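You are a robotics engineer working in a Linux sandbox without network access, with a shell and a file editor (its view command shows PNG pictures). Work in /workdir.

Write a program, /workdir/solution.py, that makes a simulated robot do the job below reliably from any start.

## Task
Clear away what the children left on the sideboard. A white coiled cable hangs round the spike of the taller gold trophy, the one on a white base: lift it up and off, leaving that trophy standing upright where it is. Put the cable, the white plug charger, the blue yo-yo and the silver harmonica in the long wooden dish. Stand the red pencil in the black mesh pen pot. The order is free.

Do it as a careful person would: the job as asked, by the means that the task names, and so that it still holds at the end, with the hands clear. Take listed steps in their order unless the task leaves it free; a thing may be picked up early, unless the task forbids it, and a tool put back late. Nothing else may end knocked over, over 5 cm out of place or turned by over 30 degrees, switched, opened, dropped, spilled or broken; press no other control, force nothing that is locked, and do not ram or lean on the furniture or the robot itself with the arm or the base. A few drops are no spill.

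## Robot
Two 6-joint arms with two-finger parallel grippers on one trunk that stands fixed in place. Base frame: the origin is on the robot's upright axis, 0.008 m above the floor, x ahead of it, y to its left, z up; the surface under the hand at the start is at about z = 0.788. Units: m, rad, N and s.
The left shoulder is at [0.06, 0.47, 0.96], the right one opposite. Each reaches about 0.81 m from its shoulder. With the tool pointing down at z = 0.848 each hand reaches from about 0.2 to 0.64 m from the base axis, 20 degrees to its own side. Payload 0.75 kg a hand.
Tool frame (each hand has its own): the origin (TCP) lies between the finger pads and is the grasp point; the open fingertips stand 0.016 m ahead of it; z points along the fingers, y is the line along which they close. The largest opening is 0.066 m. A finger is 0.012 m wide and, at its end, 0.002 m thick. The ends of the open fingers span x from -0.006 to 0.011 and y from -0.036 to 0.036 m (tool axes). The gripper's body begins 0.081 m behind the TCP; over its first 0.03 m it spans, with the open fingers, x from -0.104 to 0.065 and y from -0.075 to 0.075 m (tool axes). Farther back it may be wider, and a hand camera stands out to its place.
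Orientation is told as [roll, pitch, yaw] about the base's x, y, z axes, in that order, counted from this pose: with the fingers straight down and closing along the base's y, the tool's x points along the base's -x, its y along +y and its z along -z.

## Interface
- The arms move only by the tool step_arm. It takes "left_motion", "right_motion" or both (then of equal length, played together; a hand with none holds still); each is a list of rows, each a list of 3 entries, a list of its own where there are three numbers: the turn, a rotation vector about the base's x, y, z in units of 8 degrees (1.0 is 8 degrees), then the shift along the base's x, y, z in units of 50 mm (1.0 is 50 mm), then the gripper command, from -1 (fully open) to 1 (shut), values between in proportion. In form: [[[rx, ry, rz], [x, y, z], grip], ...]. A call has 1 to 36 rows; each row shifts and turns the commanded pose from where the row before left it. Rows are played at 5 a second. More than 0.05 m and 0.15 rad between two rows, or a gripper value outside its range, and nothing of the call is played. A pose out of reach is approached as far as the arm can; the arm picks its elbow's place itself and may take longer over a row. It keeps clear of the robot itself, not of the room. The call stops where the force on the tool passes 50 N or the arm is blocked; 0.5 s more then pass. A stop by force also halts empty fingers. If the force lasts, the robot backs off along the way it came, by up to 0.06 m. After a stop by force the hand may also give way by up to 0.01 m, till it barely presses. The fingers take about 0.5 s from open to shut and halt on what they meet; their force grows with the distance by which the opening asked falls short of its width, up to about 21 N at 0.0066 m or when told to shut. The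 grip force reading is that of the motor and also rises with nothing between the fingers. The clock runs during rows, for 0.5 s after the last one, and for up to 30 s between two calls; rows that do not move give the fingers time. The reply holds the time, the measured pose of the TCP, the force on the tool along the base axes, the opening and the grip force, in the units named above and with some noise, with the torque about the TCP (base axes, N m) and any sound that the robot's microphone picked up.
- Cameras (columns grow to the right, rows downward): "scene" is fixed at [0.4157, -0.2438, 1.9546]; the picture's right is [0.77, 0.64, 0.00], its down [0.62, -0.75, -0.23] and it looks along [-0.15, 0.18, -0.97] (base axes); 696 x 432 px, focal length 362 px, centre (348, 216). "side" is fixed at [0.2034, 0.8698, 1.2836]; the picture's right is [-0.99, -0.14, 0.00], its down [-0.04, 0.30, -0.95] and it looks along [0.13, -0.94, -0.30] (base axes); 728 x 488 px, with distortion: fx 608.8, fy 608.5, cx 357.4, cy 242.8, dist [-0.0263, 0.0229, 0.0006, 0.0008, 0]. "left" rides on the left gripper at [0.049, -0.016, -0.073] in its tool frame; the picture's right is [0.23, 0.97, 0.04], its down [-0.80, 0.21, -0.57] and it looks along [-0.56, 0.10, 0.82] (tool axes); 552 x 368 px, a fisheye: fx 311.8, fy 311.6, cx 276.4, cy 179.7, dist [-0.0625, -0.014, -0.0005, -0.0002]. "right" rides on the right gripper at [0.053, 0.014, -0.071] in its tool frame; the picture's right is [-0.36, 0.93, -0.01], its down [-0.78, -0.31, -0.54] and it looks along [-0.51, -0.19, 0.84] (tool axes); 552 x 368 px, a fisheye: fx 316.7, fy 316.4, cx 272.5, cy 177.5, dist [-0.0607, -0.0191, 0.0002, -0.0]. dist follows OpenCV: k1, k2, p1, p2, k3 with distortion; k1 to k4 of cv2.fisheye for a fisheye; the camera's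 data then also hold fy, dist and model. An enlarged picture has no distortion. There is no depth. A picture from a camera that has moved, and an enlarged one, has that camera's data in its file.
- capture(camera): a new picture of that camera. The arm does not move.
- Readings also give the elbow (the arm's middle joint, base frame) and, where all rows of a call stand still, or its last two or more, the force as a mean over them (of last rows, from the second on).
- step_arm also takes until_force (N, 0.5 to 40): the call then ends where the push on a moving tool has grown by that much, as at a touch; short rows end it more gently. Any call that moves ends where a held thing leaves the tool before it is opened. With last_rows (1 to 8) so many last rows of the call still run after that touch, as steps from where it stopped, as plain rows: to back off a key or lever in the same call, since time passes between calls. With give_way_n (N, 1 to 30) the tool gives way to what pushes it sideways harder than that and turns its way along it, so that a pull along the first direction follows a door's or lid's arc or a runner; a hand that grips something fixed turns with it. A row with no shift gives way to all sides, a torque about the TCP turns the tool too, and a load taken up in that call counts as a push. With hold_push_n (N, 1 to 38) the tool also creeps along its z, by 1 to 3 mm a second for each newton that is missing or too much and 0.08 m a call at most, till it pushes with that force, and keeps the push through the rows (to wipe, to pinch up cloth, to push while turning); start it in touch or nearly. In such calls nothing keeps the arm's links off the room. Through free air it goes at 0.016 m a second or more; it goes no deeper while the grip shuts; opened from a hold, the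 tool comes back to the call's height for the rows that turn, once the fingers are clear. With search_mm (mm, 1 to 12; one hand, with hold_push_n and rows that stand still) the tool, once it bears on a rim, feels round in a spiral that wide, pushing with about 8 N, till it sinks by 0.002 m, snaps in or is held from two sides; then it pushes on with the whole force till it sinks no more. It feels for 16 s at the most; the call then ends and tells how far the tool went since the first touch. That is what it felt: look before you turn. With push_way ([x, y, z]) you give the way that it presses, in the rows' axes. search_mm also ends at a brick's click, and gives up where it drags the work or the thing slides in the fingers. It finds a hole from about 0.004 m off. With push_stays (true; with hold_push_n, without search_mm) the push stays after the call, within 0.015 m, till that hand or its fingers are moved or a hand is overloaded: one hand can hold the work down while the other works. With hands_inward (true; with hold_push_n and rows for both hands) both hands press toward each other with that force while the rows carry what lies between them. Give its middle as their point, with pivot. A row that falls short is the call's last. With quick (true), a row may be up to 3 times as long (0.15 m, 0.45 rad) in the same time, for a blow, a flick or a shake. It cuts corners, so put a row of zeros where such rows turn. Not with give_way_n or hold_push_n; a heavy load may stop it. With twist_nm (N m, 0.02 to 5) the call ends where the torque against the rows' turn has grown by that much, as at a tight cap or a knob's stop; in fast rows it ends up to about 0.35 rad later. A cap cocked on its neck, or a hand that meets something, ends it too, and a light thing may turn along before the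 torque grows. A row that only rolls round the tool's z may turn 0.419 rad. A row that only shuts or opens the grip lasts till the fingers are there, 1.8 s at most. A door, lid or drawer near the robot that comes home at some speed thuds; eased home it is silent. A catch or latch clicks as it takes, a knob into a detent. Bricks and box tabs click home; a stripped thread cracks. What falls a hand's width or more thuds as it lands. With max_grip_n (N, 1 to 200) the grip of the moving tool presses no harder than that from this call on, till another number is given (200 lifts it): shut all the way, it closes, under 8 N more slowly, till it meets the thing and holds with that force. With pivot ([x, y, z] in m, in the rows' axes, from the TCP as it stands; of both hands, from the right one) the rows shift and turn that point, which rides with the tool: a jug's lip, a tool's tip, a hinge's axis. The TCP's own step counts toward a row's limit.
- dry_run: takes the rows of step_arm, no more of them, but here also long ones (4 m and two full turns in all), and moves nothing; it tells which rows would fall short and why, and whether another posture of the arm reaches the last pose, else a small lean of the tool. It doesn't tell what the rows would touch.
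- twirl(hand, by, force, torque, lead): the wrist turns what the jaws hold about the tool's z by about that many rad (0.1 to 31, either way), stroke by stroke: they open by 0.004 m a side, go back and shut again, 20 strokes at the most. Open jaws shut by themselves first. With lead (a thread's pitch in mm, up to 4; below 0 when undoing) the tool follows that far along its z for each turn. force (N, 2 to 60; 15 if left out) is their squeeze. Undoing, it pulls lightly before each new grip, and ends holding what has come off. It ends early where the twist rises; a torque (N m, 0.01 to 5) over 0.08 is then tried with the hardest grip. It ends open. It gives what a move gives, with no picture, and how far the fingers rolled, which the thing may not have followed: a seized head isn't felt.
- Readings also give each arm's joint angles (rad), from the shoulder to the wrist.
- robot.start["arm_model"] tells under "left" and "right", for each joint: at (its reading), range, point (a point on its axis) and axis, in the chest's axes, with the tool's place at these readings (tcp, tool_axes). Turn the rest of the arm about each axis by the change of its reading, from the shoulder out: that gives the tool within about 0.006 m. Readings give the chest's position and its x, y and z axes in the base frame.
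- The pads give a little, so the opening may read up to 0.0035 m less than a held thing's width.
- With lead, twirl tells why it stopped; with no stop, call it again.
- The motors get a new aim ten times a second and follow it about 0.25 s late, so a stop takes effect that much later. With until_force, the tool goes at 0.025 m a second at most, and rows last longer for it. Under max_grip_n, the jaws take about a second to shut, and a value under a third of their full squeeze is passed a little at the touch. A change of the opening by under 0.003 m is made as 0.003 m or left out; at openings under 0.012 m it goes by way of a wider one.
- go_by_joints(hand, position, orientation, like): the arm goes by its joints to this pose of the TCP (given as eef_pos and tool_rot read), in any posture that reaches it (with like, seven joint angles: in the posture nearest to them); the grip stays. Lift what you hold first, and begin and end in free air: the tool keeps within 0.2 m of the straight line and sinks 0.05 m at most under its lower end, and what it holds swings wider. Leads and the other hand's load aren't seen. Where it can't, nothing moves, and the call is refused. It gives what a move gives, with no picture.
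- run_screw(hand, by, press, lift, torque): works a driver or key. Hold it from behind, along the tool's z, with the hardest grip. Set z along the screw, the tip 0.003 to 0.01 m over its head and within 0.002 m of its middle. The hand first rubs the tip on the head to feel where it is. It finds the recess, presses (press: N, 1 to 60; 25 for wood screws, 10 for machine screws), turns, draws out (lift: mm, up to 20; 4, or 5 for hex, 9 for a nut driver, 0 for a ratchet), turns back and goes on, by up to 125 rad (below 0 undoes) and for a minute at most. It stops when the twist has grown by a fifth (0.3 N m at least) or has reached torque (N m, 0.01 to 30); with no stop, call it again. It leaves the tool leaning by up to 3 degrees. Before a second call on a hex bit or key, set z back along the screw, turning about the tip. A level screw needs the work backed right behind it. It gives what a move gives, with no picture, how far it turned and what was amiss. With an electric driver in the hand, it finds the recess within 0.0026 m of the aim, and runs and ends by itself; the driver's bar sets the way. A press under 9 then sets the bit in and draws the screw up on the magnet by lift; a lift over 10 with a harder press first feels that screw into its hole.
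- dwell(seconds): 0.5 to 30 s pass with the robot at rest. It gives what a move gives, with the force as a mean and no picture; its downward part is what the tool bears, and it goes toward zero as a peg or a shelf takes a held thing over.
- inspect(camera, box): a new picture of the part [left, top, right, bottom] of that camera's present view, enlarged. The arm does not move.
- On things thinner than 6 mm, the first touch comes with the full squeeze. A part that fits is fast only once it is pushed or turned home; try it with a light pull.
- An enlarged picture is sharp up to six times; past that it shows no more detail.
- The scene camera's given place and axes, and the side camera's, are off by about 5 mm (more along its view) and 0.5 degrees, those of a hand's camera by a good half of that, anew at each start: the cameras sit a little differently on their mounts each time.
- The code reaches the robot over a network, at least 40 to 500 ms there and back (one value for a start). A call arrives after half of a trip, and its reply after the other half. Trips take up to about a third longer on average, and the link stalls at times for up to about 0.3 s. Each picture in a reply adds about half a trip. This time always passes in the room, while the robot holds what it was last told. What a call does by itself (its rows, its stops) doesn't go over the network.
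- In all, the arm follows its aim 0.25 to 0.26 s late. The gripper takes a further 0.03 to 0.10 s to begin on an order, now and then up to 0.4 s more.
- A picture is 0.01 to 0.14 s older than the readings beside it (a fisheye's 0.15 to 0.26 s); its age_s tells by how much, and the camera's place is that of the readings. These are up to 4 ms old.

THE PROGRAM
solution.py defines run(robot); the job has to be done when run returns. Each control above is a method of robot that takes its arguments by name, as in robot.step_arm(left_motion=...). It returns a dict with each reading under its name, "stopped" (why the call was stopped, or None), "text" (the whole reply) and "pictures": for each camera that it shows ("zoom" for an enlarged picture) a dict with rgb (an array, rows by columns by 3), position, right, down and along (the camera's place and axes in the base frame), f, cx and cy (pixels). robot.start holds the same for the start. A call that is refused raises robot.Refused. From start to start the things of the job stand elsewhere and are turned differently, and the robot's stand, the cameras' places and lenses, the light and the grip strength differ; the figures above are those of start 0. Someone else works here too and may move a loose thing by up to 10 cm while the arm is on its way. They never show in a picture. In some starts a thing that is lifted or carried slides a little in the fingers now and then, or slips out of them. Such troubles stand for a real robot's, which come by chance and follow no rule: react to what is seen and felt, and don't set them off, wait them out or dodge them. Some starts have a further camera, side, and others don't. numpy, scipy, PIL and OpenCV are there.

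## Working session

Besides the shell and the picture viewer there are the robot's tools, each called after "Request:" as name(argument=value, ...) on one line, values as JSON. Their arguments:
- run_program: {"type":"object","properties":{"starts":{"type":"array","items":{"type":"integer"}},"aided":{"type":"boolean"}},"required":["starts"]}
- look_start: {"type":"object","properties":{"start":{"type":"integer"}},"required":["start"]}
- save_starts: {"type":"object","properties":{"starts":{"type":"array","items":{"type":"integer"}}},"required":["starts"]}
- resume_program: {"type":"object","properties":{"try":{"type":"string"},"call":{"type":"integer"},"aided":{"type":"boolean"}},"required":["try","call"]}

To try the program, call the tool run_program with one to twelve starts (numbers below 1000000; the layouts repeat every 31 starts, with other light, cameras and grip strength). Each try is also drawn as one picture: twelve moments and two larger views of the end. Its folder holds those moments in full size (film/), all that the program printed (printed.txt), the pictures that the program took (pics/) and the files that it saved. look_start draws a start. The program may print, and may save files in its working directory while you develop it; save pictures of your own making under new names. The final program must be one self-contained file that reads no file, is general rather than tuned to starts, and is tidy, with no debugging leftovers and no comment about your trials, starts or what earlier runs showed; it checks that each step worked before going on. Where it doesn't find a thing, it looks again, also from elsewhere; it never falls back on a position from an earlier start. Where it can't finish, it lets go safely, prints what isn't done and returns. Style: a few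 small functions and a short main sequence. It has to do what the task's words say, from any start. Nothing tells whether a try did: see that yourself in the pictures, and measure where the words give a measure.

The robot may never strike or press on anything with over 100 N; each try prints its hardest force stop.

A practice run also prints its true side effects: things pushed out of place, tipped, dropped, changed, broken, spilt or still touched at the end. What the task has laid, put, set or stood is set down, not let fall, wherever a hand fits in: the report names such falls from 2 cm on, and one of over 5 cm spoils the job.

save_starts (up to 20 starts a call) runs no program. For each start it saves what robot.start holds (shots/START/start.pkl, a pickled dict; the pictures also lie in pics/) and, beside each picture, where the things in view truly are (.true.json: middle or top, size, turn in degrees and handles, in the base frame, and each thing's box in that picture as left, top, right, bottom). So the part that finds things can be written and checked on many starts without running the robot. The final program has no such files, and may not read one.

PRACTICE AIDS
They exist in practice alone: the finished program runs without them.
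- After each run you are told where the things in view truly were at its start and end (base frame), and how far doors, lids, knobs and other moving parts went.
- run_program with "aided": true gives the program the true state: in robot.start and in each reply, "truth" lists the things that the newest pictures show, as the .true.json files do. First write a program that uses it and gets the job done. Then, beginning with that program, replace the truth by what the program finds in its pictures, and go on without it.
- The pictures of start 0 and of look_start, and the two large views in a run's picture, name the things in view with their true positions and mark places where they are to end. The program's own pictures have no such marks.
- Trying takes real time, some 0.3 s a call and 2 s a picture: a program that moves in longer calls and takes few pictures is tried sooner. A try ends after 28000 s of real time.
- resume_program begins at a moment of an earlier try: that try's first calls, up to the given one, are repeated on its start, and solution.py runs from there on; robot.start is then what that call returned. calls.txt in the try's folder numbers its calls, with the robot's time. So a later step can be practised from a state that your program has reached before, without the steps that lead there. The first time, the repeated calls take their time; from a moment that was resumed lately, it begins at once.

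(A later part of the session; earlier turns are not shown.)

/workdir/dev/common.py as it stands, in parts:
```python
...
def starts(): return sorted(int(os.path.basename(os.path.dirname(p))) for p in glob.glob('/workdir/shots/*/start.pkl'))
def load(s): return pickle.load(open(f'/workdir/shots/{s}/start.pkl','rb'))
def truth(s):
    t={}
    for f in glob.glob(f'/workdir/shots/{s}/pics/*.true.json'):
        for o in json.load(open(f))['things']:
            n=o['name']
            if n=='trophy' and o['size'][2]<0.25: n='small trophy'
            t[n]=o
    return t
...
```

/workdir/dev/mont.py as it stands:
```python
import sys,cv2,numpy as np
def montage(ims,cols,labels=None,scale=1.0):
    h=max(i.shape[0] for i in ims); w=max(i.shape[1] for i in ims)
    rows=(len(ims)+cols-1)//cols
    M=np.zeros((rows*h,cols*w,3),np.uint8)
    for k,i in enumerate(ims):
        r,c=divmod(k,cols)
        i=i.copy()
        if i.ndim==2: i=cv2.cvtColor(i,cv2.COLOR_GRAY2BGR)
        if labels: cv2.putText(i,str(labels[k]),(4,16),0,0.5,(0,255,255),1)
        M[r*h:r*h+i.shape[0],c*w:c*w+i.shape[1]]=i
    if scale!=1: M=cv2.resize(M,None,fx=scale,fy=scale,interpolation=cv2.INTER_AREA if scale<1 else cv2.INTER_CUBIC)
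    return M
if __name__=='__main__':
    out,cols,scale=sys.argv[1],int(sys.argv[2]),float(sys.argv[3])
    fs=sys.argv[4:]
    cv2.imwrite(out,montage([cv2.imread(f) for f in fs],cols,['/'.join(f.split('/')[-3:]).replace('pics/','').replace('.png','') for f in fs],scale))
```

View /workdir/view/m1.png

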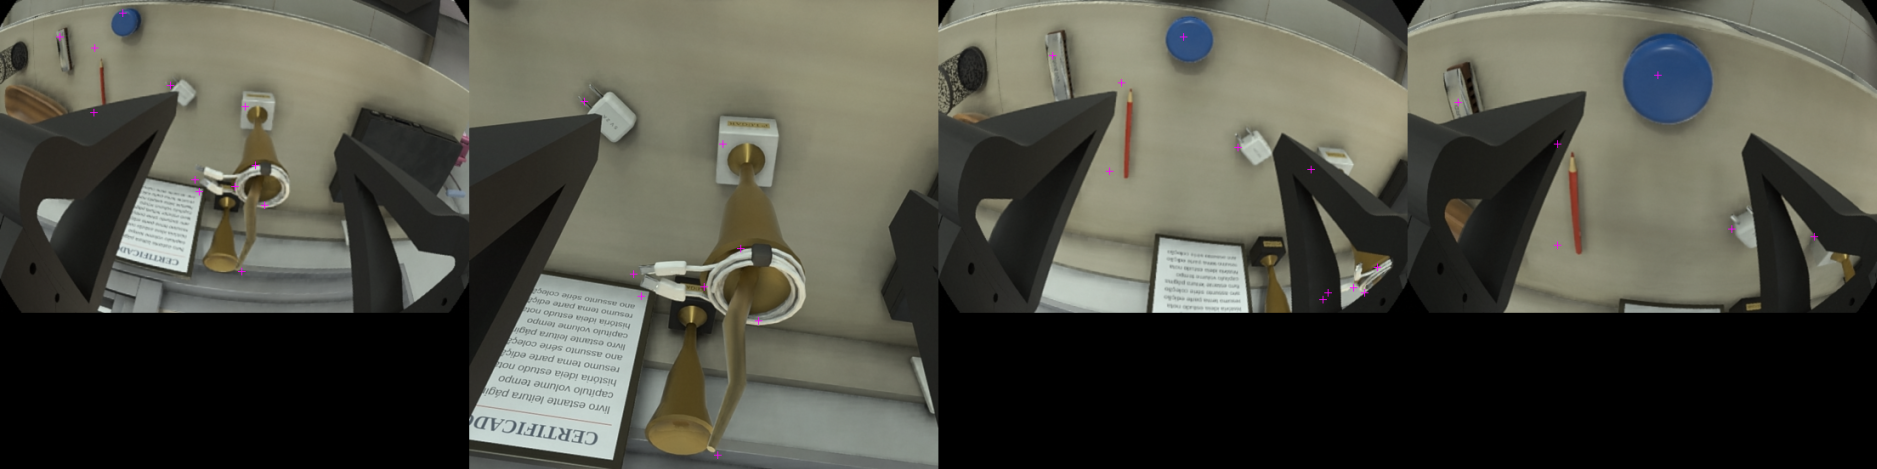

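```bash
cd /workdir; cat > dev/kin.py <<'E'
import numpy as np, pickle, time
from scipy.spatial.transform import Rotation as Rot
DOWN=np.diag([-1.,1,-1])
UPPER,FORE,HAND,CRANK=np.hypot(.3,.06),.3,.2,np.arctan2(.06,.3)
def shoulder(h): return np.array([.06,.47 if h=='left' else -.47,.96])
def fk(h,q):
    q=np.atleast_2d(q)
    up=Rot.from_euler('ZY',np.c_[q[:,0],q[:,1]+CRANK]); fo=Rot.from_euler('ZY',np.c_[q[:,0],q[:,1]+q[:,2]])
    R=(fo*Rot.from_euler('ZYZ',q[:,3:])).as_matrix()
    e=shoulder(h)+up.apply([0,0,UPPER]); w=e+fo.apply([0,0,FORE])
    return w+HAND*R[:,:,2],R,e,w
def ik(h,p,R):
    w=p-HAND*R[:,2]-shoulder(h); r=np.hypot(*w[:2]); d=np.linalg.norm(w)
    bend=np.arccos((d*d-UPPER**2-FORE**2)/(2*UPPER*FORE))
    a=np.arctan2(r,w[2])-np.arctan2(FORE*np.sin(bend),UPPER+FORE*np.cos(bend))
    yaw=np.arctan2(w[1],w[0])
    W=Rot.from_euler('ZY',[yaw,a+bend]).as_matrix().T@R
    return np.array([yaw,a-CRANK,bend+CRANK,np.arctan2(W[1,2],W[0,2]),np.arccos(W[2,2]),np.arctan2(W[2,1],-W[2,0])])
def pose(r,h): return np.array(r[h+'_eef_pos']), Rot.from_euler('xyz',r[h+'_tool_rot']).as_matrix()@DOWN
def joints(r,h):
    q=np.delete(r[h+'_joint angles'],2)
    return q*([-1,1,1,-1,1,-1] if h=='left' else 1)
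def aim(az,lean,roll=0): return Rot.from_euler('ZYZ',[az,180-lean,roll],degrees=True).as_matrix()
def proj(p,X):
    d=np.array(X)-p['position']; z=d@p['along']
    return np.array([p['cx']+p['f']*(d@p['right'])/z,p['cy']+p['f']*(d@p['down'])/z])
class Bot:
    def __init__(s,robot):
        s.robot=robot; s.r=robot.start; s.g={'left':-1,'right':-1}; s.log=[]
    def play(s,h,P,R,**kw):
        rows=[[list(Rot.from_matrix(R[i+1]@R[i].T).as_rotvec()/np.radians(8)),list((P[i+1]-P[i])/.05),s.g[h]] for i in range(len(P)-1)]
        for i in range(0,len(rows),36): s.r=s.robot.step_arm(**{h+'_motion':rows[i:i+36]},**kw)
        pm,Rm=pose(s.r,h)
        print(h,np.round(P[-1],3),'err',np.round((pm-P[-1])*1000,1),np.round(np.degrees(Rot.from_matrix(Rm@R[-1].T).as_rotvec()),1),'F',s.r[h+'_wrist_force'],'w',s.r[h+'_gripper_width'],s.r['stopped'],[l for l in s.r['text'].split('\n') if 'reach' in l],s.r['t'])
    def line(s,h,p,R=None,v=.03,**kw):
        p0,R0=pose(s.r,h); R=R0 if R is None else R
        w=Rot.from_matrix(R@R0.T).as_rotvec()
        n=int(max(1,np.ceil(np.linalg.norm(p-p0)/v),np.ceil(np.linalg.norm(w)/.13)))
        t=np.linspace(0,1,n+1)[:,None]
        s.play(h,p0+t*(p-p0),Rot.from_rotvec(t*w).as_matrix()@R0,**kw)
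    def swing(s,h,p,R):
        q0=joints(s.r,h); q1=ik(h,np.array(p),R)
        assert np.isfinite(q1).all(),(p,q1)
        for n in range(1,99):
            P,Rs,_,_=fk(h,np.linspace(q0,q1,n+1))
            if np.linalg.norm(np.diff(P,axis=0),axis=1).max()<.045 and (Rot.from_matrix(Rs[1:])*Rot.from_matrix(Rs[:-1]).inv()).magnitude().max()<.14: break
        s.play(h,P,Rs)
    def grip(s,h,g):
        s.g[h]=g; s.r=s.robot.step_arm(**{h+'_motion':[[[0,0,0],[0,0,0],g]]})
    def cap(s,tag,cam):
        r=s.robot.capture(camera=cam); s.log.append((tag,{k:v for k,v in s.r.items() if k!='pictures'},r)); return r
    def zoom(s,tag,cam,X,half,pic=None):
        p=pic or s.robot.start['pictures'][cam]; u=proj(p,X); k=half*p['f']/((X-p['position'])@p['along'])
        try: r=s.robot.inspect(camera=cam,box=[u[0]-k,u[1]-k,u[0]+k,u[1]+k])
        except s.robot.Refused as e: print('refused',e); return
        s.log.append((tag,{k:v for k,v in s.r.items() if k!='pictures'},r)); return r
def things(r):
    return {('small trophy' if o['name']=='trophy' and o['size'][2]<.25 else o['name']):o for o in r['truth']}
E
cd dev; python3 - <<'E'
from kin import *
from common import load,starts
np.set_printoptions(precision=4,suppress=True)
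for s in starts()[:6]:
    d=load(s)
    for h in('left','right'):
        p,R=pose(d,h); q=joints(d,h); P,Rs,e,w=fk(h,q)
        print(P[0]-p,Rot.from_matrix(Rs[0]@R.T).as_rotvec(),ik(h,p,R)-q)
E
cd ..; cp dev/kin.py solution.py; cat >> solution.py <<'E'
POSES=[((.335,-.134,.9),9,0,0),((.335,-.134,1.05),9,0,0),((.3,0,1.0),9,0,0),((.3,0,1.0),60,0,0),((.3,0,1.0),120,0,0),((.3,0,1.0),180,0,0),((.3,0,.9),120,0,0),((.3,-.05,.9),-30,0,0),((.3,-.05,.9),-90,0,0),
 ((.3,-.05,.9),60,0,0),((.34,.05,.88),60,20,0),((.36,.12,.88),60,35,0),((.38,.17,.88),63,50,0),((.28,-.08,.9),60,25,0),((.33,-.08,.92),-10,30,0),((.25,-.05,.92),130,30,0),((.22,-.2,.95),60,0,0),((.4,-.3,1.0),30,0,0),((.52,-.2,.95),30,0,0),((.6,-.15,.92),30,30,0),((.335,-.134,.95),9,0,0)]
def run(robot):
    b=Bot(robot); T=things(robot.start); h='right'
    try:
        b.swing('left',[.25,.4,1.16],aim(-20,0))
        c=np.array(T['harmonica']['centre']); R=aim(9,0)
        b.swing(h,c+[0,0,.08],R); b.line(h,c+[0,0,.06],R); b.cap('pre',h)
        b.line(h,c+[0,0,.010],R,.015); b.line(h,c+[0,0,.010],R); b.cap('open',h); b.grip(h,1); b.cap('held',h)
        for k,(p,az,lean,roll) in enumerate(POSES):
            b.swing(h,p,aim(az,lean,roll)); b.cap('held',h)
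            if k in(2,3,4,5,8): b.zoom('shape','side',np.array(p)+[0,0,.11],.16)
        b.line(h,c+[0,0,.03],R); b.line(h,c+[0,0,.02],R)
        for k in range(8):
            b.line(h,pose(b.r,h)[0]-[0,0,.003]); print(things(b.r).get('harmonica'))
        b.grip(h,-1); b.line(h,c+[0,0,.06],R); b.grip(h,1); b.cap('shut',h)
        b.line(h,c+[0,0.05,.03],R)
        b.line(h,c+[0,0.05,-.01],R,until_force=4)
        b.line(h,c+[0,0.05,-.01],R,until_force=4)
        b.line(h,c+[0,0.05,-.01],R,until_force=8)
        b.zoom('touch','side',c+[0,.05,.03],.06)
        b.line(h,c+[0,0.05,.06],R)
    finally: pickle.dump(b.log,open('log.pkl','wb'))
E
python3 -c "
from solution import *
np.set_printoptions(precision=2,suppress=True)
for p,az,l,r in POSES: print(ik('right',np.array(p),aim(az,l,r)))
print(ik('left',np.array([.25,.4,1.16]),aim(-20,0)))"
```

```text
[-0.0001 -0.0003 -0.0004] [ 0.0005  0.0002 -0.002 ] [ 0.0006 -0.0011  0.0003 -0.0001  0.0003 -0.0014]
[-0.0001  0.0003 -0.0002] [-0.0004  0.0011 -0.001 ] [-0.0004 -0.0013  0.001  -0.0006 -0.0007 -0.0016]
[ 0.0002 -0.0005 -0.0005] [-0.0004  0.0005 -0.002 ] [ 0.0002 -0.001  -0.0007  0.0007  0.0016 -0.0015]
[ 0.0002 -0.0006 -0.    ] [ 0.0001 -0.0006 -0.0006] [ 0.0024 -0.0004  0.0003 -0.0001  0.0007  0.0017]
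[ 0.0003  0.0003 -0.0002] [-0.0001  0.0004 -0.0014] [-0.0013 -0.0011  0.0001  0.0001  0.0006 -0.0026]
[ 0.0004  0.0007 -0.0008] [-0.0006  0.0025  0.001 ] [ 0.0004 -0.0033  0.0015 -0.0017 -0.0003  0.0005]
[ 0.0002 -0.0001 -0.    ] [-0.0003  0.0003 -0.001 ] [-0.0004 -0.0007  0.0009  0.0004 -0.0002 -0.0012]
[-0.0003  0.0005 -0.0006] [-0.0014  0.0006  0.002 ] [-0.0012 -0.002   0.0012  0.0002 -0.0007  0.0009]
[ 0.0001  0.0001 -0.0002] [-0.0011  0.0004 -0.0002] [-0.0006 -0.001   0.0004  0.0005 -0.0004 -0.0007]
[-0.      0.0004 -0.0009] [-0.0013  0.0036  0.002 ] [ 0.0003 -0.0028  0.0007 -0.002  -0.0012  0.0017]
[0.     0.0001 0.0001] [ 0.      0.0004 -0.    ] [-0.0005 -0.0006  0.001  -0.     -0.0008 -0.0005]
[ 0.0004 -0.0005 -0.0004] [0.0001 0.0024 0.0004] [ 0.0021 -0.0025  0.0006 -0.0001 -0.0005  0.0024]
[ 0.88  0.35  1.63 -0.    1.16  0.73]
[ 0.88  0.26  1.26 -0.    1.62  0.73]
[1.1  0.65 0.79 0.   1.7  0.94]
[1.1  0.65 0.79 0.   1.7  0.05]
[ 1.1   0.65  0.79  0.    1.7  -1.  ]
[ 1.1   0.65  0.79  0.    1.7  -2.04]
[ 1.1   0.67  1.09  0.    1.38 -1.  ]
[ 1.05  0.51  1.38 -0.    1.26  1.58]
[ 1.05  0.51  1.38 -0.    1.26  2.62]
[ 1.05  0.51  1.38 -0.    1.26  0.  ]
[ 1.08  0.68  1.19 -0.01  0.93  0.04]
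[ 1.11  0.81  1.03 -0.06  0.69  0.1 ]
[ 1.11  0.92  0.94 -0.02  0.41  0.02]
[ 1.06  0.18  1.97 -0.01  0.56  0.02]
[ 1.17  0.38  1.61 -0.58  1.1   1.6 ]
[ 0.93  0.34  1.68  0.59  1.07 -1.61]
[ 1.04 -0.08  2.04  0.    1.18 -0.01]
[ 0.46  0.08  1.67  0.    1.39 -0.06]
[0.53 0.67 0.93 0.   1.55 0.01]
[ 0.54  0.68  1.11 -0.01  0.83  0.02]
[ 0.88  0.3   1.54 -0.    1.3   0.73]
[-0.35 -0.46  1.67  0.    1.93 -0.  ]
```

Request:
run_program(starts=[0,31,62], aided=true)

```text
start 0: the program ran to its end; ended at 87 s after 76 calls; force stops 0; side effects: none; picture: runs/004_start0/film.png
truly, at the start (base frame, m): coiled cable middle [0.43, 0.278, 1.018]; carved wooden dish middle [0.492, -0.257, 0.81], turned -109.0 degrees; plug charger middle [0.412, 0.14, 0.799], turned -130.0 degrees; yo-yo middle [0.282, 0.027, 0.805], turned 94.0 degrees; harmonica middle [0.335, -0.134, 0.798], turned -171.0 degrees; coloured pencil middle [0.435, -0.036, 0.791], turned -90.0 degrees; pen pot middle [0.338, -0.326, 0.836], turned 122.0 degrees; trophy middle [0.428, 0.289, 0.961], turned -85.0 degrees; framed certificate middle [0.675, 0.117, 0.912], turned -92.0 degrees
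truly, at the end (base frame, m): coiled cable middle [0.43, 0.275, 1.018]; carved wooden dish middle [0.492, -0.257, 0.81], turned -109.0 degrees; plug charger middle [0.409, 0.137, 0.799], turned -122.0 degrees; yo-yo middle [0.282, 0.027, 0.805], turned 94.0 degrees; harmonica middle [0.339, -0.14, 0.798], turned -170.0 degrees; coloured pencil middle [0.435, -0.036, 0.791], turned -90.0 degrees; pen pot middle [0.338, -0.326, 0.836], turned 122.0 degrees; trophy middle [0.428, 0.289, 0.961], turned -85.0 degrees; disc player power button middle [0.382, 0.522, 0.817], slid to -0.0 (shut 0.0, open 0.003); framed certificate middle [0.675, 0.117, 0.912], turned -92.0 degrees; disc player play button middle [0.382, 0.557, 0.817], slid to -0.0 (shut 0.0, open 0.003); sideboard second sliding door middle [0.285, -0.061, 0.424], slid to 0.0 (shut 0.0, open 0.58); disc player eject button middle [0.382, 0.644, 0.817], slid to -0.0 (shut 0.0, open 0.003)
truly, parts that move: disc player power button slides from 0 (shut) to 3 (open) mm: -0 at the start, -0 to -0 on the way, -0 at the end; disc player play button slides from 0 (shut) to 3 (open) mm: -0 at the start, -0 to -0 on the way, -0 at the end; disc player eject button slides from 0 (shut) to 3 (open) mm: -0 at the start, -0 to -0 on the way, -0 at the end; sideboard second sliding door slides from 0 (shut) to 580 (open) mm: 0 at the start, 0 to 0 on the way, 0 at the end
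0.5
{'name': 'harmonica', 'centre': [0.335, -0.145, 0.799], 'size': [0.1, 0.028, 0.022], 'yaw': -170.0, 'tilt': 0, 'foot_top_z': [0.787, 0.81]}
right [ 0.333 -0.133  0.812] err [0.5 0.8 2.9] [ 0.2 -0.1  0. ] F [-3.7, -3.2, 20.4] w 0.0269 None [] 71.3
{'name': 'harmonica', 'centre': [0.335, -0.144, 0.798], 'size': [0.1, 0.028, 0.022], 'yaw': -170.0, 'tilt': 0, 'foot_top_z': [0.787, 0.809]}
right [ 0.333 -0.132  0.812] err [0.6 0.7 3.1] [ 0.3 -0.2  0. ] F [-3.5, -4.7, 22.8] w 0.0269 None [] 72.2
{'name': 'harmonica', 'centre': [0.336, -0.143, 0.798], 'size': [0.1, 0.028, 0.022], 'yaw': -170.0, 'tilt': 0, 'foot_top_z': [0.787, 0.809]}
right [ 0.334 -0.131  0.812] err [0.6 0.7 2.9] [ 0.3 -0.1  0. ] F [-8.5, -8.9, 25.1] w 0.0269 None [] 73.1
{'name': 'harmonica', 'centre': [0.336, -0.142, 0.798], 'size': [0.1, 0.028, 0.022], 'yaw': -170.0, 'tilt': 0, 'foot_top_z': [0.787, 0.809]}
right [ 0.334 -0.131  0.812] err [1.3 1.  2.9] [ 0.3 -0.4  0. ] F [-8.2, -8.7, 28.2] w 0.0269 None [] 74.0
{'name': 'harmonica', 'centre': [0.338, -0.141, 0.798], 'size': [0.1, 0.028, 0.022], 'yaw': -170.0, 'tilt': 0, 'foot_top_z': [0.787, 0.809]}
right [ 0.336 -0.13   0.812] err [0.7 1.3 2.9] [ 0.3 -0.2 -0.1] F [-9.7, -9.4, 31.6] w 0.0269 None [] 74.8
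{'name': 'harmonica', 'centre': [0.339, -0.14, 0.798], 'size': [0.1, 0.028, 0.022], 'yaw': -170.0, 'tilt': 0, 'foot_top_z': [0.787, 0.809]}
right [ 0.335 -0.134  0.858] err [ -7.7  -6.3 -28. ] [-1.9  1.7 -0.4] F [-0.7, -4.3, -9.0] w 0.0659 None [] 77.1
right [ 0.335 -0.084  0.828] err [ 4.   1.4 14.9] [ 1.3 -1.1  0. ] F [-9.7, -15.1, -0.8] w 0.0 None [] 79.7
right [ 0.335 -0.084  0.788] err [ 3.4  3.1 46.9] [ 1.1 -0.9  0. ] F [-5.0, -6.2, -2.5] w 0.0 stopped in row 1 (right hand): the force on the tool changed by as much as was asked; the commanded pose now lies on the row's line, as far along as the tool got [] 81.2
right [ 0.335 -0.084  0.788] err [ 4.8  3.4 45.5] [ 1.1 -1.2  0. ] F [4.3, 7.6, 0.8] w 0.0 stopped in row 1 (right hand): the force on the tool changed by as much as was asked; the commanded pose now lies on the row's line, as far along as the tool got [] 82.5
right [ 0.335 -0.084  0.788] err [ 3.2  4.  13.6] [ 0.7 -0.5 -0.1] F [3.8, 5.1, 3.5] w 0.0 stopped in row 2 (right hand): the force on the tool changed by as much as was asked; the commanded pose now lies on the row's line, as far along as the tool got [] 85.4
right [ 0.335 -0.084  0.858] err [ -2.1  -2.8 -14.5] [-1.   0.8 -0.1] F [-1.3, -1.8, -9.3] w 0.0 None [] 86.7

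start 31: the program ran to its end; ended at 103 s after 76 calls; force stops 0; side effects: none; picture: runs/004_start31/film.png
truly, at the start (base frame, m): coiled cable middle [0.43, 0.278, 1.018]; carved wooden dish middle [0.492, -0.257, 0.81], turned -109.0 degrees; plug charger middle [0.412, 0.14, 0.799], turned -130.0 degrees; yo-yo middle [0.282, 0.027, 0.805], turned 94.0 degrees; harmonica middle [0.335, -0.134, 0.798], turned -171.0 degrees; coloured pencil middle [0.435, -0.036, 0.791], turned -90.0 degrees; pen pot middle [0.338, -0.326, 0.836], turned 122.0 degrees; trophy middle [0.428, 0.289, 0.961], turned -85.0 degrees; framed certificate middle [0.675, 0.117, 0.912], turned -92.0 degrees
truly, at the end (base frame, m): coiled cable middle [0.43, 0.276, 1.018]; carved wooden dish middle [0.492, -0.257, 0.81], turned -109.0 degrees; plug charger middle [0.411, 0.138, 0.799], turned -130.0 degrees; yo-yo middle [0.282, 0.027, 0.805], turned 94.0 degrees; harmonica middle [0.34, -0.141, 0.798], turned -170.0 degrees; coloured pencil middle [0.435, -0.036, 0.791], turned -90.0 degrees; pen pot middle [0.338, -0.326, 0.836], turned 122.0 degrees; trophy middle [0.428, 0.289, 0.961], turned -85.0 degrees; disc player power button middle [0.382, 0.522, 0.817], slid to -0.0 (shut 0.0, open 0.003); framed certificate middle [0.675, 0.117, 0.912], turned -92.0 degrees; disc player play button middle [0.382, 0.557, 0.817], slid to -0.0 (shut 0.0, open 0.003); sideboard second sliding door middle [0.285, -0.061, 0.424], slid to 0.0 (shut 0.0, open 0.58); disc player eject button middle [0.382, 0.644, 0.817], slid to -0.0 (shut 0.0, open 0.003)
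truly, parts that move: disc player power button slides from 0 (shut) to 3 (open) mm: -0 at the start, -0 to -0 on the way, -0 at the end; disc player play button slides from 0 (shut) to 3 (open) mm: -0 at the start, -0 to -0 on the way, -0 at the end; disc player eject button slides from 0 (shut) to 3 (open) mm: -0 at the start, -0 to -0 on the way, -0 at the end; sideboard second sliding door slides from 0 (shut) to 580 (open) mm: 0 at the start, 0 to 0 on the way, 0 at the end
.0
{'name': 'harmonica', 'centre': [0.336, -0.146, 0.799], 'size': [0.1, 0.028, 0.022], 'yaw': -170.0, 'tilt': 1, 'foot_top_z': [0.787, 0.81]}
right [ 0.334 -0.134  0.811] err [0.8 1.  3. ] [ 0.2 -0.2  0. ] F [-4.9, -3.3, 18.0] w 0.0265 None [] 85.1
{'name': 'harmonica', 'centre': [0.336, -0.145, 0.799], 'size': [0.1, 0.028, 0.022], 'yaw': -170.0, 'tilt': 0, 'foot_top_z': [0.787, 0.81]}
right [ 0.335 -0.133  0.811] err [0.8 1.  2.7] [ 0.4 -0.2  0. ] F [-4.5, -3.8, 20.5] w 0.0265 None [] 86.2
{'name': 'harmonica', 'centre': [0.337, -0.144, 0.798], 'size': [0.1, 0.028, 0.022], 'yaw': -170.0, 'tilt': 0, 'foot_top_z': [0.787, 0.809]}
right [ 0.336 -0.132  0.81 ] err [1.2 1.2 2.9] [ 0.3 -0.2  0. ] F [-4.1, -3.0, 23.5] w 0.0265 None [] 87.3
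{'name': 'harmonica', 'centre': [0.338, -0.142, 0.798], 'size': [0.1, 0.028, 0.022], 'yaw': -170.0, 'tilt': 0, 'foot_top_z': [0.787, 0.809]}
right [ 0.337 -0.13   0.81 ] err [1.  0.9 2.9] [ 0.4 -0.3 -0.1] F [-3.0, -1.6, 26.4] w 0.0265 None [] 88.4
{'name': 'harmonica', 'centre': [0.34, -0.141, 0.798], 'size': [0.1, 0.028, 0.022], 'yaw': -170.0, 'tilt': 0, 'foot_top_z': [0.787, 0.809]}
right [ 0.338 -0.13   0.81 ] err [0.6 0.5 1.6] [ 0.1 -0.   0. ] F [-3.8, -2.8, 27.7] w 0.0269 None [] 89.5
{'name': 'harmonica', 'centre': [0.34, -0.141, 0.798], 'size': [0.1, 0.028, 0.022], 'yaw': -170.0, 'tilt': 0, 'foot_top_z': [0.787, 0.809]}
right [ 0.335 -0.134  0.858] err [ -7.1  -5.6 -28.9] [-2.1  2.3 -0.7] F [-1.6, -2.6, -9.5] w 0.0656 None [] 92.0
right [ 0.335 -0.084  0.828] err [ 2.2 -0.2 12.5] [ 1.2 -1.   0. ] F [-10.4, -15.1, 1.7] w 0.0 None [] 95.3
right [ 0.335 -0.084  0.788] err [ 2.6  0.4 41.3] [ 0.6 -0.7  0.1] F [1.1, -0.1, -5.1] w 0.0 stopped in row 1 (right hand): the force on the tool changed by as much as was asked; the commanded pose now lies on the row's line, as far along as the tool got [] 96.9
right [ 0.335 -0.084  0.788] err [ 2.1  1.  41.3] [ 0.8 -0.6  0.1] F [-1.6, -2.1, 0.1] w 0.0 stopped in row 1 (right hand): the force on the tool changed by as much as was asked; the commanded pose now lies on the row's line, as far along as the tool got [] 98.3
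right [ 0.335 -0.084  0.788] err [ 2.9  3.2 13.7] [ 1.  -0.6  0.1] F [0.5, 0.7, 3.7] w 0.0 stopped in row 2 (right hand): the force on the tool changed by as much as was asked; the commanded pose now lies on the row's line, as far along as the tool got [] 101.1
right [ 0.335 -0.084  0.858] err [ -1.2  -3.2 -14.6] [-1.5  0.8  0.1] F [-1.2, -3.4, -8.6] w 0.0 None [] 103.0

start 62: the program ran to its end; ended at 77 s after 76 calls; force stops 0; side effects: none; picture: runs/004_start62/film.png
truly, at the start (base frame, m): coiled cable middle [0.43, 0.279, 1.018]; carved wooden dish middle [0.492, -0.257, 0.81], turned -109.0 degrees; plug charger middle [0.412, 0.14, 0.799], turned -130.0 degrees; yo-yo middle [0.282, 0.027, 0.805], turned 94.0 degrees; harmonica middle [0.335, -0.134, 0.798], turned -171.0 degrees; coloured pencil middle [0.435, -0.036, 0.791], turned -90.0 degrees; pen pot middle [0.338, -0.326, 0.836], turned 122.0 degrees; trophy middle [0.428, 0.289, 0.961], turned -85.0 degrees; framed certificate middle [0.675, 0.117, 0.912], turned -92.0 degrees
truly, at the end (base frame, m): coiled cable middle [0.43, 0.275, 1.018]; carved wooden dish middle [0.492, -0.257, 0.81], turned -109.0 degrees; plug charger middle [0.409, 0.137, 0.799], turned -127.0 degrees; yo-yo middle [0.282, 0.027, 0.805], turned 94.0 degrees; harmonica middle [0.337, -0.145, 0.798], turned -170.0 degrees; coloured pencil middle [0.435, -0.036, 0.791], turned -90.0 degrees; pen pot middle [0.338, -0.326, 0.836], turned 122.0 degrees; trophy middle [0.428, 0.289, 0.961], turned -85.0 degrees; disc player power button middle [0.382, 0.522, 0.817], slid to -0.0 (shut 0.0, open 0.003); framed certificate middle [0.675, 0.117, 0.912], turned -92.0 degrees; disc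 player play button middle [0.382, 0.557, 0.817], slid to -0.0 (shut 0.0, open 0.003); sideboard second sliding door middle [0.285, -0.061, 0.424], slid to 0.0 (shut 0.0, open 0.58); disc player eject button middle [0.382, 0.644, 0.817], slid to -0.0 (shut 0.0, open 0.003)
truly, parts that move: disc player power button slides from 0 (shut) to 3 (open) mm: -0 at the start, -0 to -0 on the way, -0 at the end; disc player play button slides from 0 (shut) to 3 (open) mm: -0 at the start, -0 to -0 on the way, -0 at the end; disc player eject button slides from 0 (shut) to 3 (open) mm: -0 at the start, -0 to -0 on the way, -0 at the end; sideboard second sliding door slides from 0 (shut) to 580 (open) mm: 0 at the start, 0 to 0 on the way, 0 at the end
'name': 'harmonica', 'centre': [0.334, -0.149, 0.799], 'size': [0.1, 0.028, 0.022], 'yaw': -169.0, 'tilt': 1, 'foot_top_z': [0.787, 0.811]}
right [ 0.334 -0.137  0.804] err [0.2 0.3 2.6] [ 0.1  0.  -0. ] F [-8.5, -9.2, 9.5] w 0.0267 None [] 63.0
{'name': 'harmonica', 'centre': [0.335, -0.148, 0.799], 'size': [0.1, 0.028, 0.022], 'yaw': -169.0, 'tilt': 1, 'foot_top_z': [0.787, 0.81]}
right [ 0.334 -0.137  0.804] err [0.5 0.9 2.7] [ 0.3 -0.2  0.1] F [-5.9, -6.2, 13.0] w 0.0267 None [] 63.8
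{'name': 'harmonica', 'centre': [0.335, -0.147, 0.799], 'size': [0.1, 0.028, 0.022], 'yaw': -169.0, 'tilt': 0, 'foot_top_z': [0.787, 0.81]}
right [ 0.335 -0.136  0.804] err [0.9 1.1 3.1] [ 0.2 -0.1 -0. ] F [-7.7, -6.6, 15.2] w 0.0267 None [] 64.6
{'name': 'harmonica', 'centre': [0.336, -0.147, 0.798], 'size': [0.1, 0.028, 0.022], 'yaw': -169.0, 'tilt': 0, 'foot_top_z': [0.787, 0.809]}
right [ 0.336 -0.135  0.804] err [0.3 0.4 2.8] [ 0.3 -0.2 -0. ] F [-9.0, -8.7, 21.0] w 0.0267 None [] 65.4
{'name': 'harmonica', 'centre': [0.336, -0.146, 0.798], 'size': [0.1, 0.028, 0.022], 'yaw': -169.0, 'tilt': 0, 'foot_top_z': [0.787, 0.809]}
right [ 0.336 -0.134  0.803] err [0.5 0.8 2.9] [ 0.2 -0.1  0. ] F [-11.8, -12.5, 24.5] w 0.0267 None [] 66.1
{'name': 'harmonica', 'centre': [0.337, -0.145, 0.798], 'size': [0.1, 0.028, 0.022], 'yaw': -170.0, 'tilt': 0, 'foot_top_z': [0.787, 0.809]}
right [ 0.335 -0.134  0.858] err [ -4.7  -1.2 -28. ] [-1.6  2.  -1.1] F [-1.3, -2.9, -8.9] w 0.0658 None [] 68.1
right [ 0.335 -0.084  0.828] err [ 1.5  1.9 12.5] [ 1.5 -1.1  0.1] F [-10.6, -15.4, -0.7] w 0.0 None [] 70.3
right [ 0.335 -0.084  0.788] err [ 1.   0.6 40.8] [ 0.5 -0.6  0.2] F [-4.7, -6.7, -5.3] w 0.0 stopped in row 1 (right hand): the force on the tool changed by as much as was asked; the commanded pose now lies on the row's line, as far along as the tool got [] 71.6
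right [ 0.335 -0.084  0.788] err [ 1.7  2.  40.8] [ 1.  -0.9  0.1] F [-5.9, -8.4, -0.9] w 0.0 stopped in row 1 (right hand): the force on the tool changed by as much as was asked; the commanded pose now lies on the row's line, as far along as the tool got [] 73.0
right [ 0.335 -0.084  0.788] err [ 2.4  3.5 13.6] [ 0.9 -0.8  0.1] F [2.2, 3.4, 3.8] w 0.0 stopped in row 2 (right hand): the force on the tool changed by as much as was asked; the commanded pose now lies on the row's line, as far along as the tool got [] 75.5
right [ 0.335 -0.084  0.858] err [ -2.2  -3.4 -15.3] [-1.2  0.6  0.1] F [-2.3, -2.1, -9.3] w 0.0 None [] 76.5
```

```bash
ls /workdir/runs
```

```text
003_start0
004_start0
004_start31
004_start62
```

```bash
cd /workdir; grep -v "^{" runs/004_start0/printed.txt | head -31 | cut -c1-130; cat > dev/calib.py <<'E'
from common import *
from kin import pose,joints,things
import cv2,sys
from scipy.optimize import least_squares
np.set_printoptions(precision=1,suppress=True,linewidth=250)
T=truth(0)
for s in(0,31,62):
    log=pickle.load(open(f'../runs/004_start{s}/log.pkl','rb'))
    print('start',s)
    for tag,st,r in log:
        if tag not in('held','open'): continue
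        p,R=pose(st,'right'); o=things(r)['harmonica']; d=np.array(o['centre'])-p
        ax=-R[:,0]
        print(np.round(joints(st,'right'),1),'base',d*1000,'tool',R.T@d*1000,'dyaw',round((o['yaw']-np.degrees(np.arctan2(ax[1],ax[0]))+90)%180-90),'tilt',o['tilt'],round(np.degrees(np.arccos(-R[2,2]))))
E
cd dev; python3 calib.py; cd ..; python3 dev/mont.py view/m1.png 3 0.9 runs/004_start0/pics/*zoom.png
```

```text
left [0.25 0.4  1.16] err [ 3.9 -0.9  4.5] [-0.9  0.4  0. ] F [8.6, -4.6, 8.7] w 0.0659 None [] 2.4
right [ 0.335 -0.134  0.878] err [-4.  -2.9  5.6] [ 0.6 -0.4 -0.5] F [3.4, 2.1, 5.6] w 0.0659 None [] 4.7
right [ 0.335 -0.134  0.858] err [-2.8 -1.4 -2.2] [-0.4  0.5  0.7] F [-5.9, -5.2, 3.7] w 0.0659 None [] 5.6
right [ 0.335 -0.134  0.808] err [5.  3.5 0.8] [ 0.4 -0.1  0.1] F [2.4, 3.8, 5.6] w 0.0659 None [] 7.3
right [ 0.335 -0.134  0.808] err [-0.1 -2.3 -5.7] [-0.2  0.4 -0.1] F [5.6, 7.8, 3.3] w 0.0659 None [] 8.3
right [ 0.335 -0.134  0.9  ] err [ -3.8  -3.  -16.1] [-1.8  1.2 -0.3] F [-0.6, -2.8, -9.8] w 0.0274 None [] 11.7
right [ 0.335 -0.134  1.05 ] err [2.6 4.9 3.3] [-0.1 -0.1  0.2] F [-2.1, -1.2, -9.4] w 0.0274 None [] 13.4
right [ 0.3 -0.   1. ] err [ 1.  -5.6 13.1] [ 1.3 -1.1  0. ] F [-12.7, -24.7, -10.4] w 0.027 None [] 15.3
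right [ 0.3 -0.   1. ] err [-0.7  4.3  0.5] [ 0.5  0.9 -0.3] F [4.9, 7.4, 6.2] w 0.0269 None [] 18.0
right [ 0.3 -0.   1. ] err [-1.1  1.5 -5.9] [-0.5  1.4 -0.1] F [-2.3, -1.5, -3.1] w 0.0269 None [] 20.8
right [ 0.3 -0.   1. ] err [-0.6 -0.1  0.2] [-0.5  1.7  0.1] F [-0.1, 2.8, 1.0] w 0.0269 None [] 23.6
right [ 0.3 -0.   0.9] err [ 0.  -4.7 -9.1] [-2.2 -0.6  0.5] F [13.1, 25.2, -1.2] w 0.0269 None [] 26.4
right [ 0.3  -0.05  0.9 ] err [-1.1  4.1  4.4] [-5.4  1.1  0.3] F [11.6, 20.9, -1.9] w 0.0269 None [] 31.1
right [ 0.3  -0.05  0.9 ] err [-1.5 -2.3  1.7] [-2.5 -1.3 -0.2] F [10.1, 20.0, -1.7] w 0.0269 None [] 33.6
right [ 0.3  -0.05  0.9 ] err [ 2.  -1.6 15.5] [-2.3  2.9 -1.4] F [-10.3, -18.9, -4.5] w 0.0269 None [] 38.6
right [0.34 0.05 0.88] err [-3.2 -3.3 -1.3] [-1.1  0.4  0.6] F [-9.6, -19.6, 0.4] w 0.0269 None [] 40.2
right [0.36 0.12 0.88] err [-0.1  0.2 -2.8] [-0.1 -0.2 -0.3] F [-10.5, -21.7, 0.5] w 0.0269 None [] 41.7
right [0.38 0.17 0.88] err [-1.3  2.2 -1.7] [-0.2  0.1  0.1] F [-13.8, -24.5, 1.7] w 0.0269 None [] 43.0
right [ 0.28 -0.08  0.9 ] err [ 3.2  5.9 -0.2] [ 0.7 -0.5  0.1] F [7.1, 13.9, -4.4] w 0.0269 None [] 45.6
right [ 0.33 -0.08  0.92] err [ 0.8 -6.8  8.8] [-0.9 -1.1  0.1] F [-6.1, -16.5, -3.2] w 0.0269 None [] 48.7
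right [ 0.25 -0.05  0.92] err [0.4 2.7 4.3] [-1.   1.  -0.4] F [-1.9, -1.2, 1.7] w 0.0269 None [] 53.7
right [ 0.22 -0.2   0.95] err [ 0.7  2.6 -3.9] [-0.5  0.3  0.2] F [7.3, 11.9, -2.7] w 0.0269 None [] 56.6
right [ 0.4 -0.3  1. ] err [-5.2 -0.9  6.5] [-0.  -1.   0.4] F [-15.0, -6.2, -7.5] w 0.0269 None [] 58.9
right [ 0.52 -0.2   0.95] err [ 2.2 -4.4 -3.5] [-0.3  0.  -0.3] F [-23.8, -14.4, -6.4] w 0.0269 None [] 60.9
right [ 0.6  -0.15  0.92] err [-2.1 -0.  -9.6] [-0.5  1.1 -0.3] F [13.1, 8.2, 2.5] w 0.0269 None [] 62.6
right [ 0.335 -0.134  0.95 ] err [ 7.2  2.7 -1.1] [-0.6 -1.   0.1] F [11.1, 14.5, -0.8] w 0.0269 None [] 65.0
right [ 0.335 -0.134  0.828] err [-3.7 -0.7 17.3] [ 0.8 -0.9 -0.1] F [2.3, 3.6, 5.6] w 0.0269 None [] 66.9
right [ 0.335 -0.134  0.818] err [-3.5 -0.8  1. ] [ 0.1 -0.2 -0.1] F [-5.2, -4.8, 7.2] w 0.027 None [] 67.8
right [ 0.332 -0.135  0.816] err [0.6 0.8 0.9] [ 0.1 -0.2  0. ] F [-3.0, -2.9, 8.4] w 0.0269 None [] 68.7
right [ 0.332 -0.134  0.814] err [0.3 0.2 1.6] [0. 0. 0.] F [-3.2, -4.5, 12.0] w 0.0269 None [] 69.6
right [ 0.332 -0.134  0.812] err [0.3 0.9 2.9] [ 0.2 -0.1  0.2] F [-5.1, -5.8, 15.3] w 0.0269 None [] 70.5
start 0
[0.9 0.5 1.7 0.  0.9 0.7] base [ 0.1  2.3 -4.3] tool [-0.5  2.3  4.3] dyaw 0 tilt 0 0
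[0.9 0.5 1.7 0.  0.9 0.7] base [  2.7 -11.4  -4.3] tool [ -1.  -11.7   4.3] dyaw 5 tilt 0 0
[ 0.9  0.4  1.6 -0.   1.2  0.7] base [  1.8 -12.   -2.9] tool [ -0.  -12.    3.2] dyaw 5 tilt 2 2
[ 0.9  0.3  1.2 -0.   1.6  0.7] base [  1.4 -12.9  -2.3] tool [  0.7 -13.    2.3] dyaw 6 tilt 0 0
[ 1.1  0.6  0.8 -0.   1.7  0.9] base [  5.  -13.4  -8.1] tool [ -2.7 -14.2   7.9] dyaw 3 tilt 1 2
[1.1 0.7 0.7 0.  1.7 0.1] base [  4.7 -14.3  -7.5] tool [ 10.  -11.4   7.3] dyaw 2 tilt 3 1
[ 1.1  0.7  0.8  0.   1.7 -1. ] base [  4.1 -14.5  -7.1] tool [14.6  3.5  7.1] dyaw 3 tilt 6 2
[ 1.1  0.7  0.7  0.   1.7 -2. ] base [  4.6 -14.9  -6.2] tool [ 4.8 14.9  6.2] dyaw 3 tilt 8 2
[ 1.1  0.7  1.1 -0.   1.4 -1. ] base [  4.  -15.3 -10.9] tool [14.8  4.2 11.5] dyaw 2 tilt 5 2
[ 1.1  0.6  1.2 -0.   1.4  1.6] base [  3.1 -15.1  -9.4] tool [ -9.9 -10.7  10.7] dyaw 2 tilt 9 5
[ 1.1  0.5  1.4 -0.   1.3  2.7] base [  3.5 -14.7 -10.7] tool [-14.2   3.3  11.4] dyaw 1 tilt 6 3
[1.  0.5 1.3 0.  1.4 0. ] base [  3.  -13.4  -9.5] tool [ 9.3 -9.8  9.9] dyaw 2 tilt 7 4
[ 1.1  0.7  1.2 -0.   0.9  0. ] base [  8.2  -9.7 -14.7] tool [  9.  -11.8  12.5] dyaw 1 tilt 17 19
[ 1.1  0.8  1.  -0.1  0.7  0.1] base [ 13.1  -6.2 -16.2] tool [  8.3 -14.4  14. ] dyaw 1 tilt 33 35
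[ 1.1  0.9  0.9 -0.   0.4  0. ] base [ 15.3  -1.2 -16.3] tool [  8.7 -14.2  15. ] dyaw 1 tilt 48 50
[ 1.1  0.2  2.  -0.   0.5  0. ] base [  8.8  -9.9 -17.8] tool [ 11.5 -12.5  14.2] dyaw 1 tilt 22 26
[ 1.2  0.4  1.6 -0.6  1.1  1.6] base [ 15.2 -20.2 -13.8] tool [ -8.5 -17.1  21.6] dyaw 2 tilt 30 31
[ 0.9  0.4  1.6  0.6  1.1 -1.6] base [-2.4 -3.7 -7.3] tool [4.8 4.  5.8] dyaw 2 tilt 33 30
[ 1.  -0.1  2.   0.   1.2 -0. ] base [  2.3 -14.6 -13.1] tool [11.4 -9.2 13.2] dyaw 2 tilt 5 1
[ 0.5  0.1  1.7 -0.   1.4 -0.1] base [ -1.8  -6.1 -15.5] tool [ 4.9 -4.2 15.5] dyaw 2 tilt 4 1
[ 0.5  0.7  0.9 -0.   1.5  0. ] base [ -1.2  -7.6 -15.5] tool [ 4.8 -5.9 15.5] dyaw 2 tilt 5 0
[ 0.5  0.7  1.1 -0.   0.8  0. ] base [  8.1  -5.  -20.4] tool [ 5.8 -8.4 20.1] dyaw 1 tilt 25 29
[ 0.9  0.3  1.5 -0.   1.3  0.7] base [ -1.2 -12.7 -16.9] tool [  3.5 -12.1  17. ] dyaw 2 tilt 5 1
start 31
[ 0.9  0.5  1.7 -0.   0.9  0.7] base [-1.1  0.7 -8.2] tool [1.  0.9 8.2] dyaw 0 tilt 0 0
[ 0.9  0.5  1.7 -0.   0.9  0.7] base [  0.8 -12.2  -8.1] tool [  1.2 -12.1   8.2] dyaw 3 tilt 0 0
[ 0.9  0.4  1.7 -0.   1.1  0.7] base [  0.2 -12.7  -6.2] tool [  1.6 -12.4   6.7] dyaw 2 tilt 2 2
[0.9 0.3 1.2 0.  1.6 0.7] base [ -0.4 -12.1  -6.7] tool [  2.2 -11.9   6.7] dyaw 3 tilt 1 0
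[ 1.1  0.6  0.8 -0.   1.7  0.9] base [  2.5 -14.2  -8.1] tool [ -0.1 -14.6   7.8] dyaw 3 tilt 2 2
[1.1 0.7 0.8 0.  1.7 0.1] base [  3.4 -16.   -7. ] tool [ 12.1 -11.1   6.9] dyaw 3 tilt 4 1
[ 1.1  0.7  0.8  0.   1.7 -1. ] base [  4.3 -16.   -9. ] tool [16.1  4.1  9. ] dyaw 2 tilt 7 1
[ 1.1  0.7  0.8  0.   1.7 -2. ] base [  5.3 -14.4  -9.6] tool [ 5.5 14.4  9.5] dyaw 2 tilt 9 1
[ 1.1  0.7  1.1 -0.   1.4 -1. ] base [  5.2 -15.9 -10.3] tool [16.1  3.5 10.7] dyaw 1 tilt 5 2
[ 1.1  0.6  1.3 -0.   1.4  1.6] base [  1.6 -14.2 -11.8] tool [ -8.1 -10.6  12.8] dyaw 2 tilt 8 5
[ 1.1  0.5  1.4 -0.   1.3  2.6] base [  3.7 -12.7 -12.8] tool [-12.2   3.4  13.3] dyaw 2 tilt 8 2
[1.  0.5 1.3 0.  1.4 0. ] base [  1.9 -15.3 -14. ] tool [11.3 -9.9 14.5] dyaw 2 tilt 6 4
[ 1.1  0.7  1.2 -0.   0.9  0. ] base [  8.8  -8.4 -18.4] tool [  8.7 -11.8  16.5] dyaw 2 tilt 18 19
[ 1.1  0.8  1.  -0.1  0.7  0.1] base [ 13.9  -5.5 -20.1] tool [  9.8 -14.8  17.7] dyaw 1 tilt 34 35
[ 1.1  0.9  0.9 -0.   0.4  0. ] base [ 17.7   0.3 -19.8] tool [  9.7 -15.6  19.2] dyaw 0 tilt 49 50
[ 1.1  0.2  1.9 -0.   0.5  0. ] base [  8.8  -9.8 -19.9] tool [ 12.5 -12.5  16.1] dyaw 0 tilt 23 26
[ 1.2  0.4  1.6 -0.6  1.1  1.6] base [ 16.4 -20.3 -16.2] tool [ -8.5 -16.9  24.2] dyaw 2 tilt 30 31
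[ 0.9  0.4  1.6  0.6  1.1 -1.6] base [-3.1 -3.1 -9.2] tool [5.  4.2 7.8] dyaw 2 tilt 33 30
[ 1.  -0.1  2.   0.   1.2 -0. ] base [  1.3 -14.6 -15.2] tool [11.9 -8.5 15.3] dyaw 2 tilt 4 1
[ 0.5  0.1  1.7 -0.   1.4 -0.1] base [ -1.3  -6.9 -15.6] tool [ 4.8 -5.2 15.6] dyaw 2 tilt 3 1
[ 0.5  0.7  0.9 -0.   1.5  0. ] base [ -1.   -7.8 -16.3] tool [ 4.7 -6.2 16.3] dyaw 2 tilt 4 0
[ 0.5  0.7  1.1 -0.   0.9  0. ] base [  8.7  -4.2 -21.6] tool [ 5.9 -8.  21.5] dyaw 2 tilt 27 30
[ 0.9  0.3  1.5 -0.   1.3  0.7] base [ -0.6 -13.6 -15. ] tool [  2.9 -13.1  15.2] dyaw 2 tilt 4 1
start 62
[ 0.9  0.5  1.7 -0.   0.9  0.7] base [-1.5  0.5 -9.4] tool [1.4 0.7 9.4] dyaw 0 tilt 0 0
[0.9 0.5 1.7 0.  0.9 0.7] base [  0.2 -11.8  -9. ] tool [  1.6 -11.7   9. ] dyaw 2 tilt 0 0
[0.9 0.4 1.7 0.  1.1 0.7] base [ -0.3 -12.   -7.5] tool [  1.9 -11.6   7.8] dyaw 2 tilt 2 2
[ 0.9  0.3  1.2 -0.   1.7  0.7] base [ -0.6 -12.8  -7.5] tool [  2.6 -12.5   7.6] dyaw 3 tilt 0 1
[ 1.1  0.6  0.8 -0.   1.7  0.9] base [  2.2 -14.6  -8.3] tool [  0.3 -14.9   8. ] dyaw 3 tilt 2 2
[1.1 0.7 0.7 0.  1.7 0.1] base [  3.2 -16.9  -8. ] tool [ 12.9 -11.5   7.9] dyaw 3 tilt 4 1
[ 1.1  0.7  0.8  0.   1.7 -1. ] base [  5.6 -16.2  -7.3] tool [16.9  3.1  7.2] dyaw 3 tilt 8 1
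[ 1.1  0.7  0.8  0.   1.7 -2. ] base [  6.  -14.7  -7.5] tool [ 6.3 14.6  7.5] dyaw 3 tilt 11 2
[ 1.1  0.7  1.1 -0.   1.4 -1. ] base [  5.4 -16.1  -8.2] tool [16.3  3.5  8.9] dyaw 3 tilt 6 2
[ 1.1  0.6  1.3 -0.   1.4  1.6] base [  1.5 -13.9  -6.7] tool [ -8.  -10.7   7.9] dyaw 3 tilt 9 5
[ 1.1  0.5  1.3 -0.   1.3  2.7] base [  4.6 -12.4  -8.5] tool [-11.9   4.5   9.2] dyaw 3 tilt 9 3
[1.  0.5 1.3 0.  1.4 0. ] base [  2.2 -14.9  -7. ] tool [11.2 -9.7  7.5] dyaw 3 tilt 5 4
[ 1.1  0.7  1.2 -0.   0.9  0. ] base [  6.9 -11.7 -12.1] tool [ 10.4 -11.7   9.3] dyaw 1 tilt 20 19
[ 1.1  0.8  1.  -0.1  0.7  0.1] base [ 10.9  -9.2 -14.6] tool [ 10.4 -14.1  10.5] dyaw 1 tilt 36 35
[ 1.1  0.9  0.9 -0.   0.4  0. ] base [ 14.3  -5.  -16.3] tool [ 11.1 -15.   12.1] dyaw 2 tilt 51 50
[ 1.1  0.2  1.9 -0.   0.6  0. ] base [  7.9 -11.2 -14.6] tool [ 11.5 -12.4  10.7] dyaw 1 tilt 26 25
[ 1.2  0.4  1.6 -0.6  1.1  1.6] base [ 12.5 -18.8 -10.8] tool [ -7.5 -16.2  17.5] dyaw 2 tilt 34 31
[ 0.9  0.4  1.6  0.6  1.1 -1.6] base [-0.1 -6.2 -4. ] tool [6.1 3.9 1.2] dyaw 2 tilt 37 30
[ 1.  -0.1  2.   0.   1.2 -0. ] base [  1.6 -14.4  -8.8] tool [11.6 -8.6  8.9] dyaw 2 tilt 3 1
[ 0.5  0.1  1.7 -0.   1.4 -0.1] base [-2.2 -7.1 -8.9] tool [ 5.6 -5.   8.8] dyaw 2 tilt 3 1
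[ 0.5  0.7  0.9 -0.   1.5  0. ] base [-1.7 -9.1 -9. ] tool [ 6. -7.  9.] dyaw 3 tilt 3 0
[ 0.5  0.7  1.1 -0.   0.8  0. ] base [  4.8  -7.1 -15.3] tool [ 6.8 -8.5 13.8] dyaw 1 tilt 29 29
[ 0.9  0.3  1.5 -0.   1.3  0.7] base [  0.3 -13.5  -8.3] tool [  2.  -13.2   8.5] dyaw 2 tilt 2 1
```

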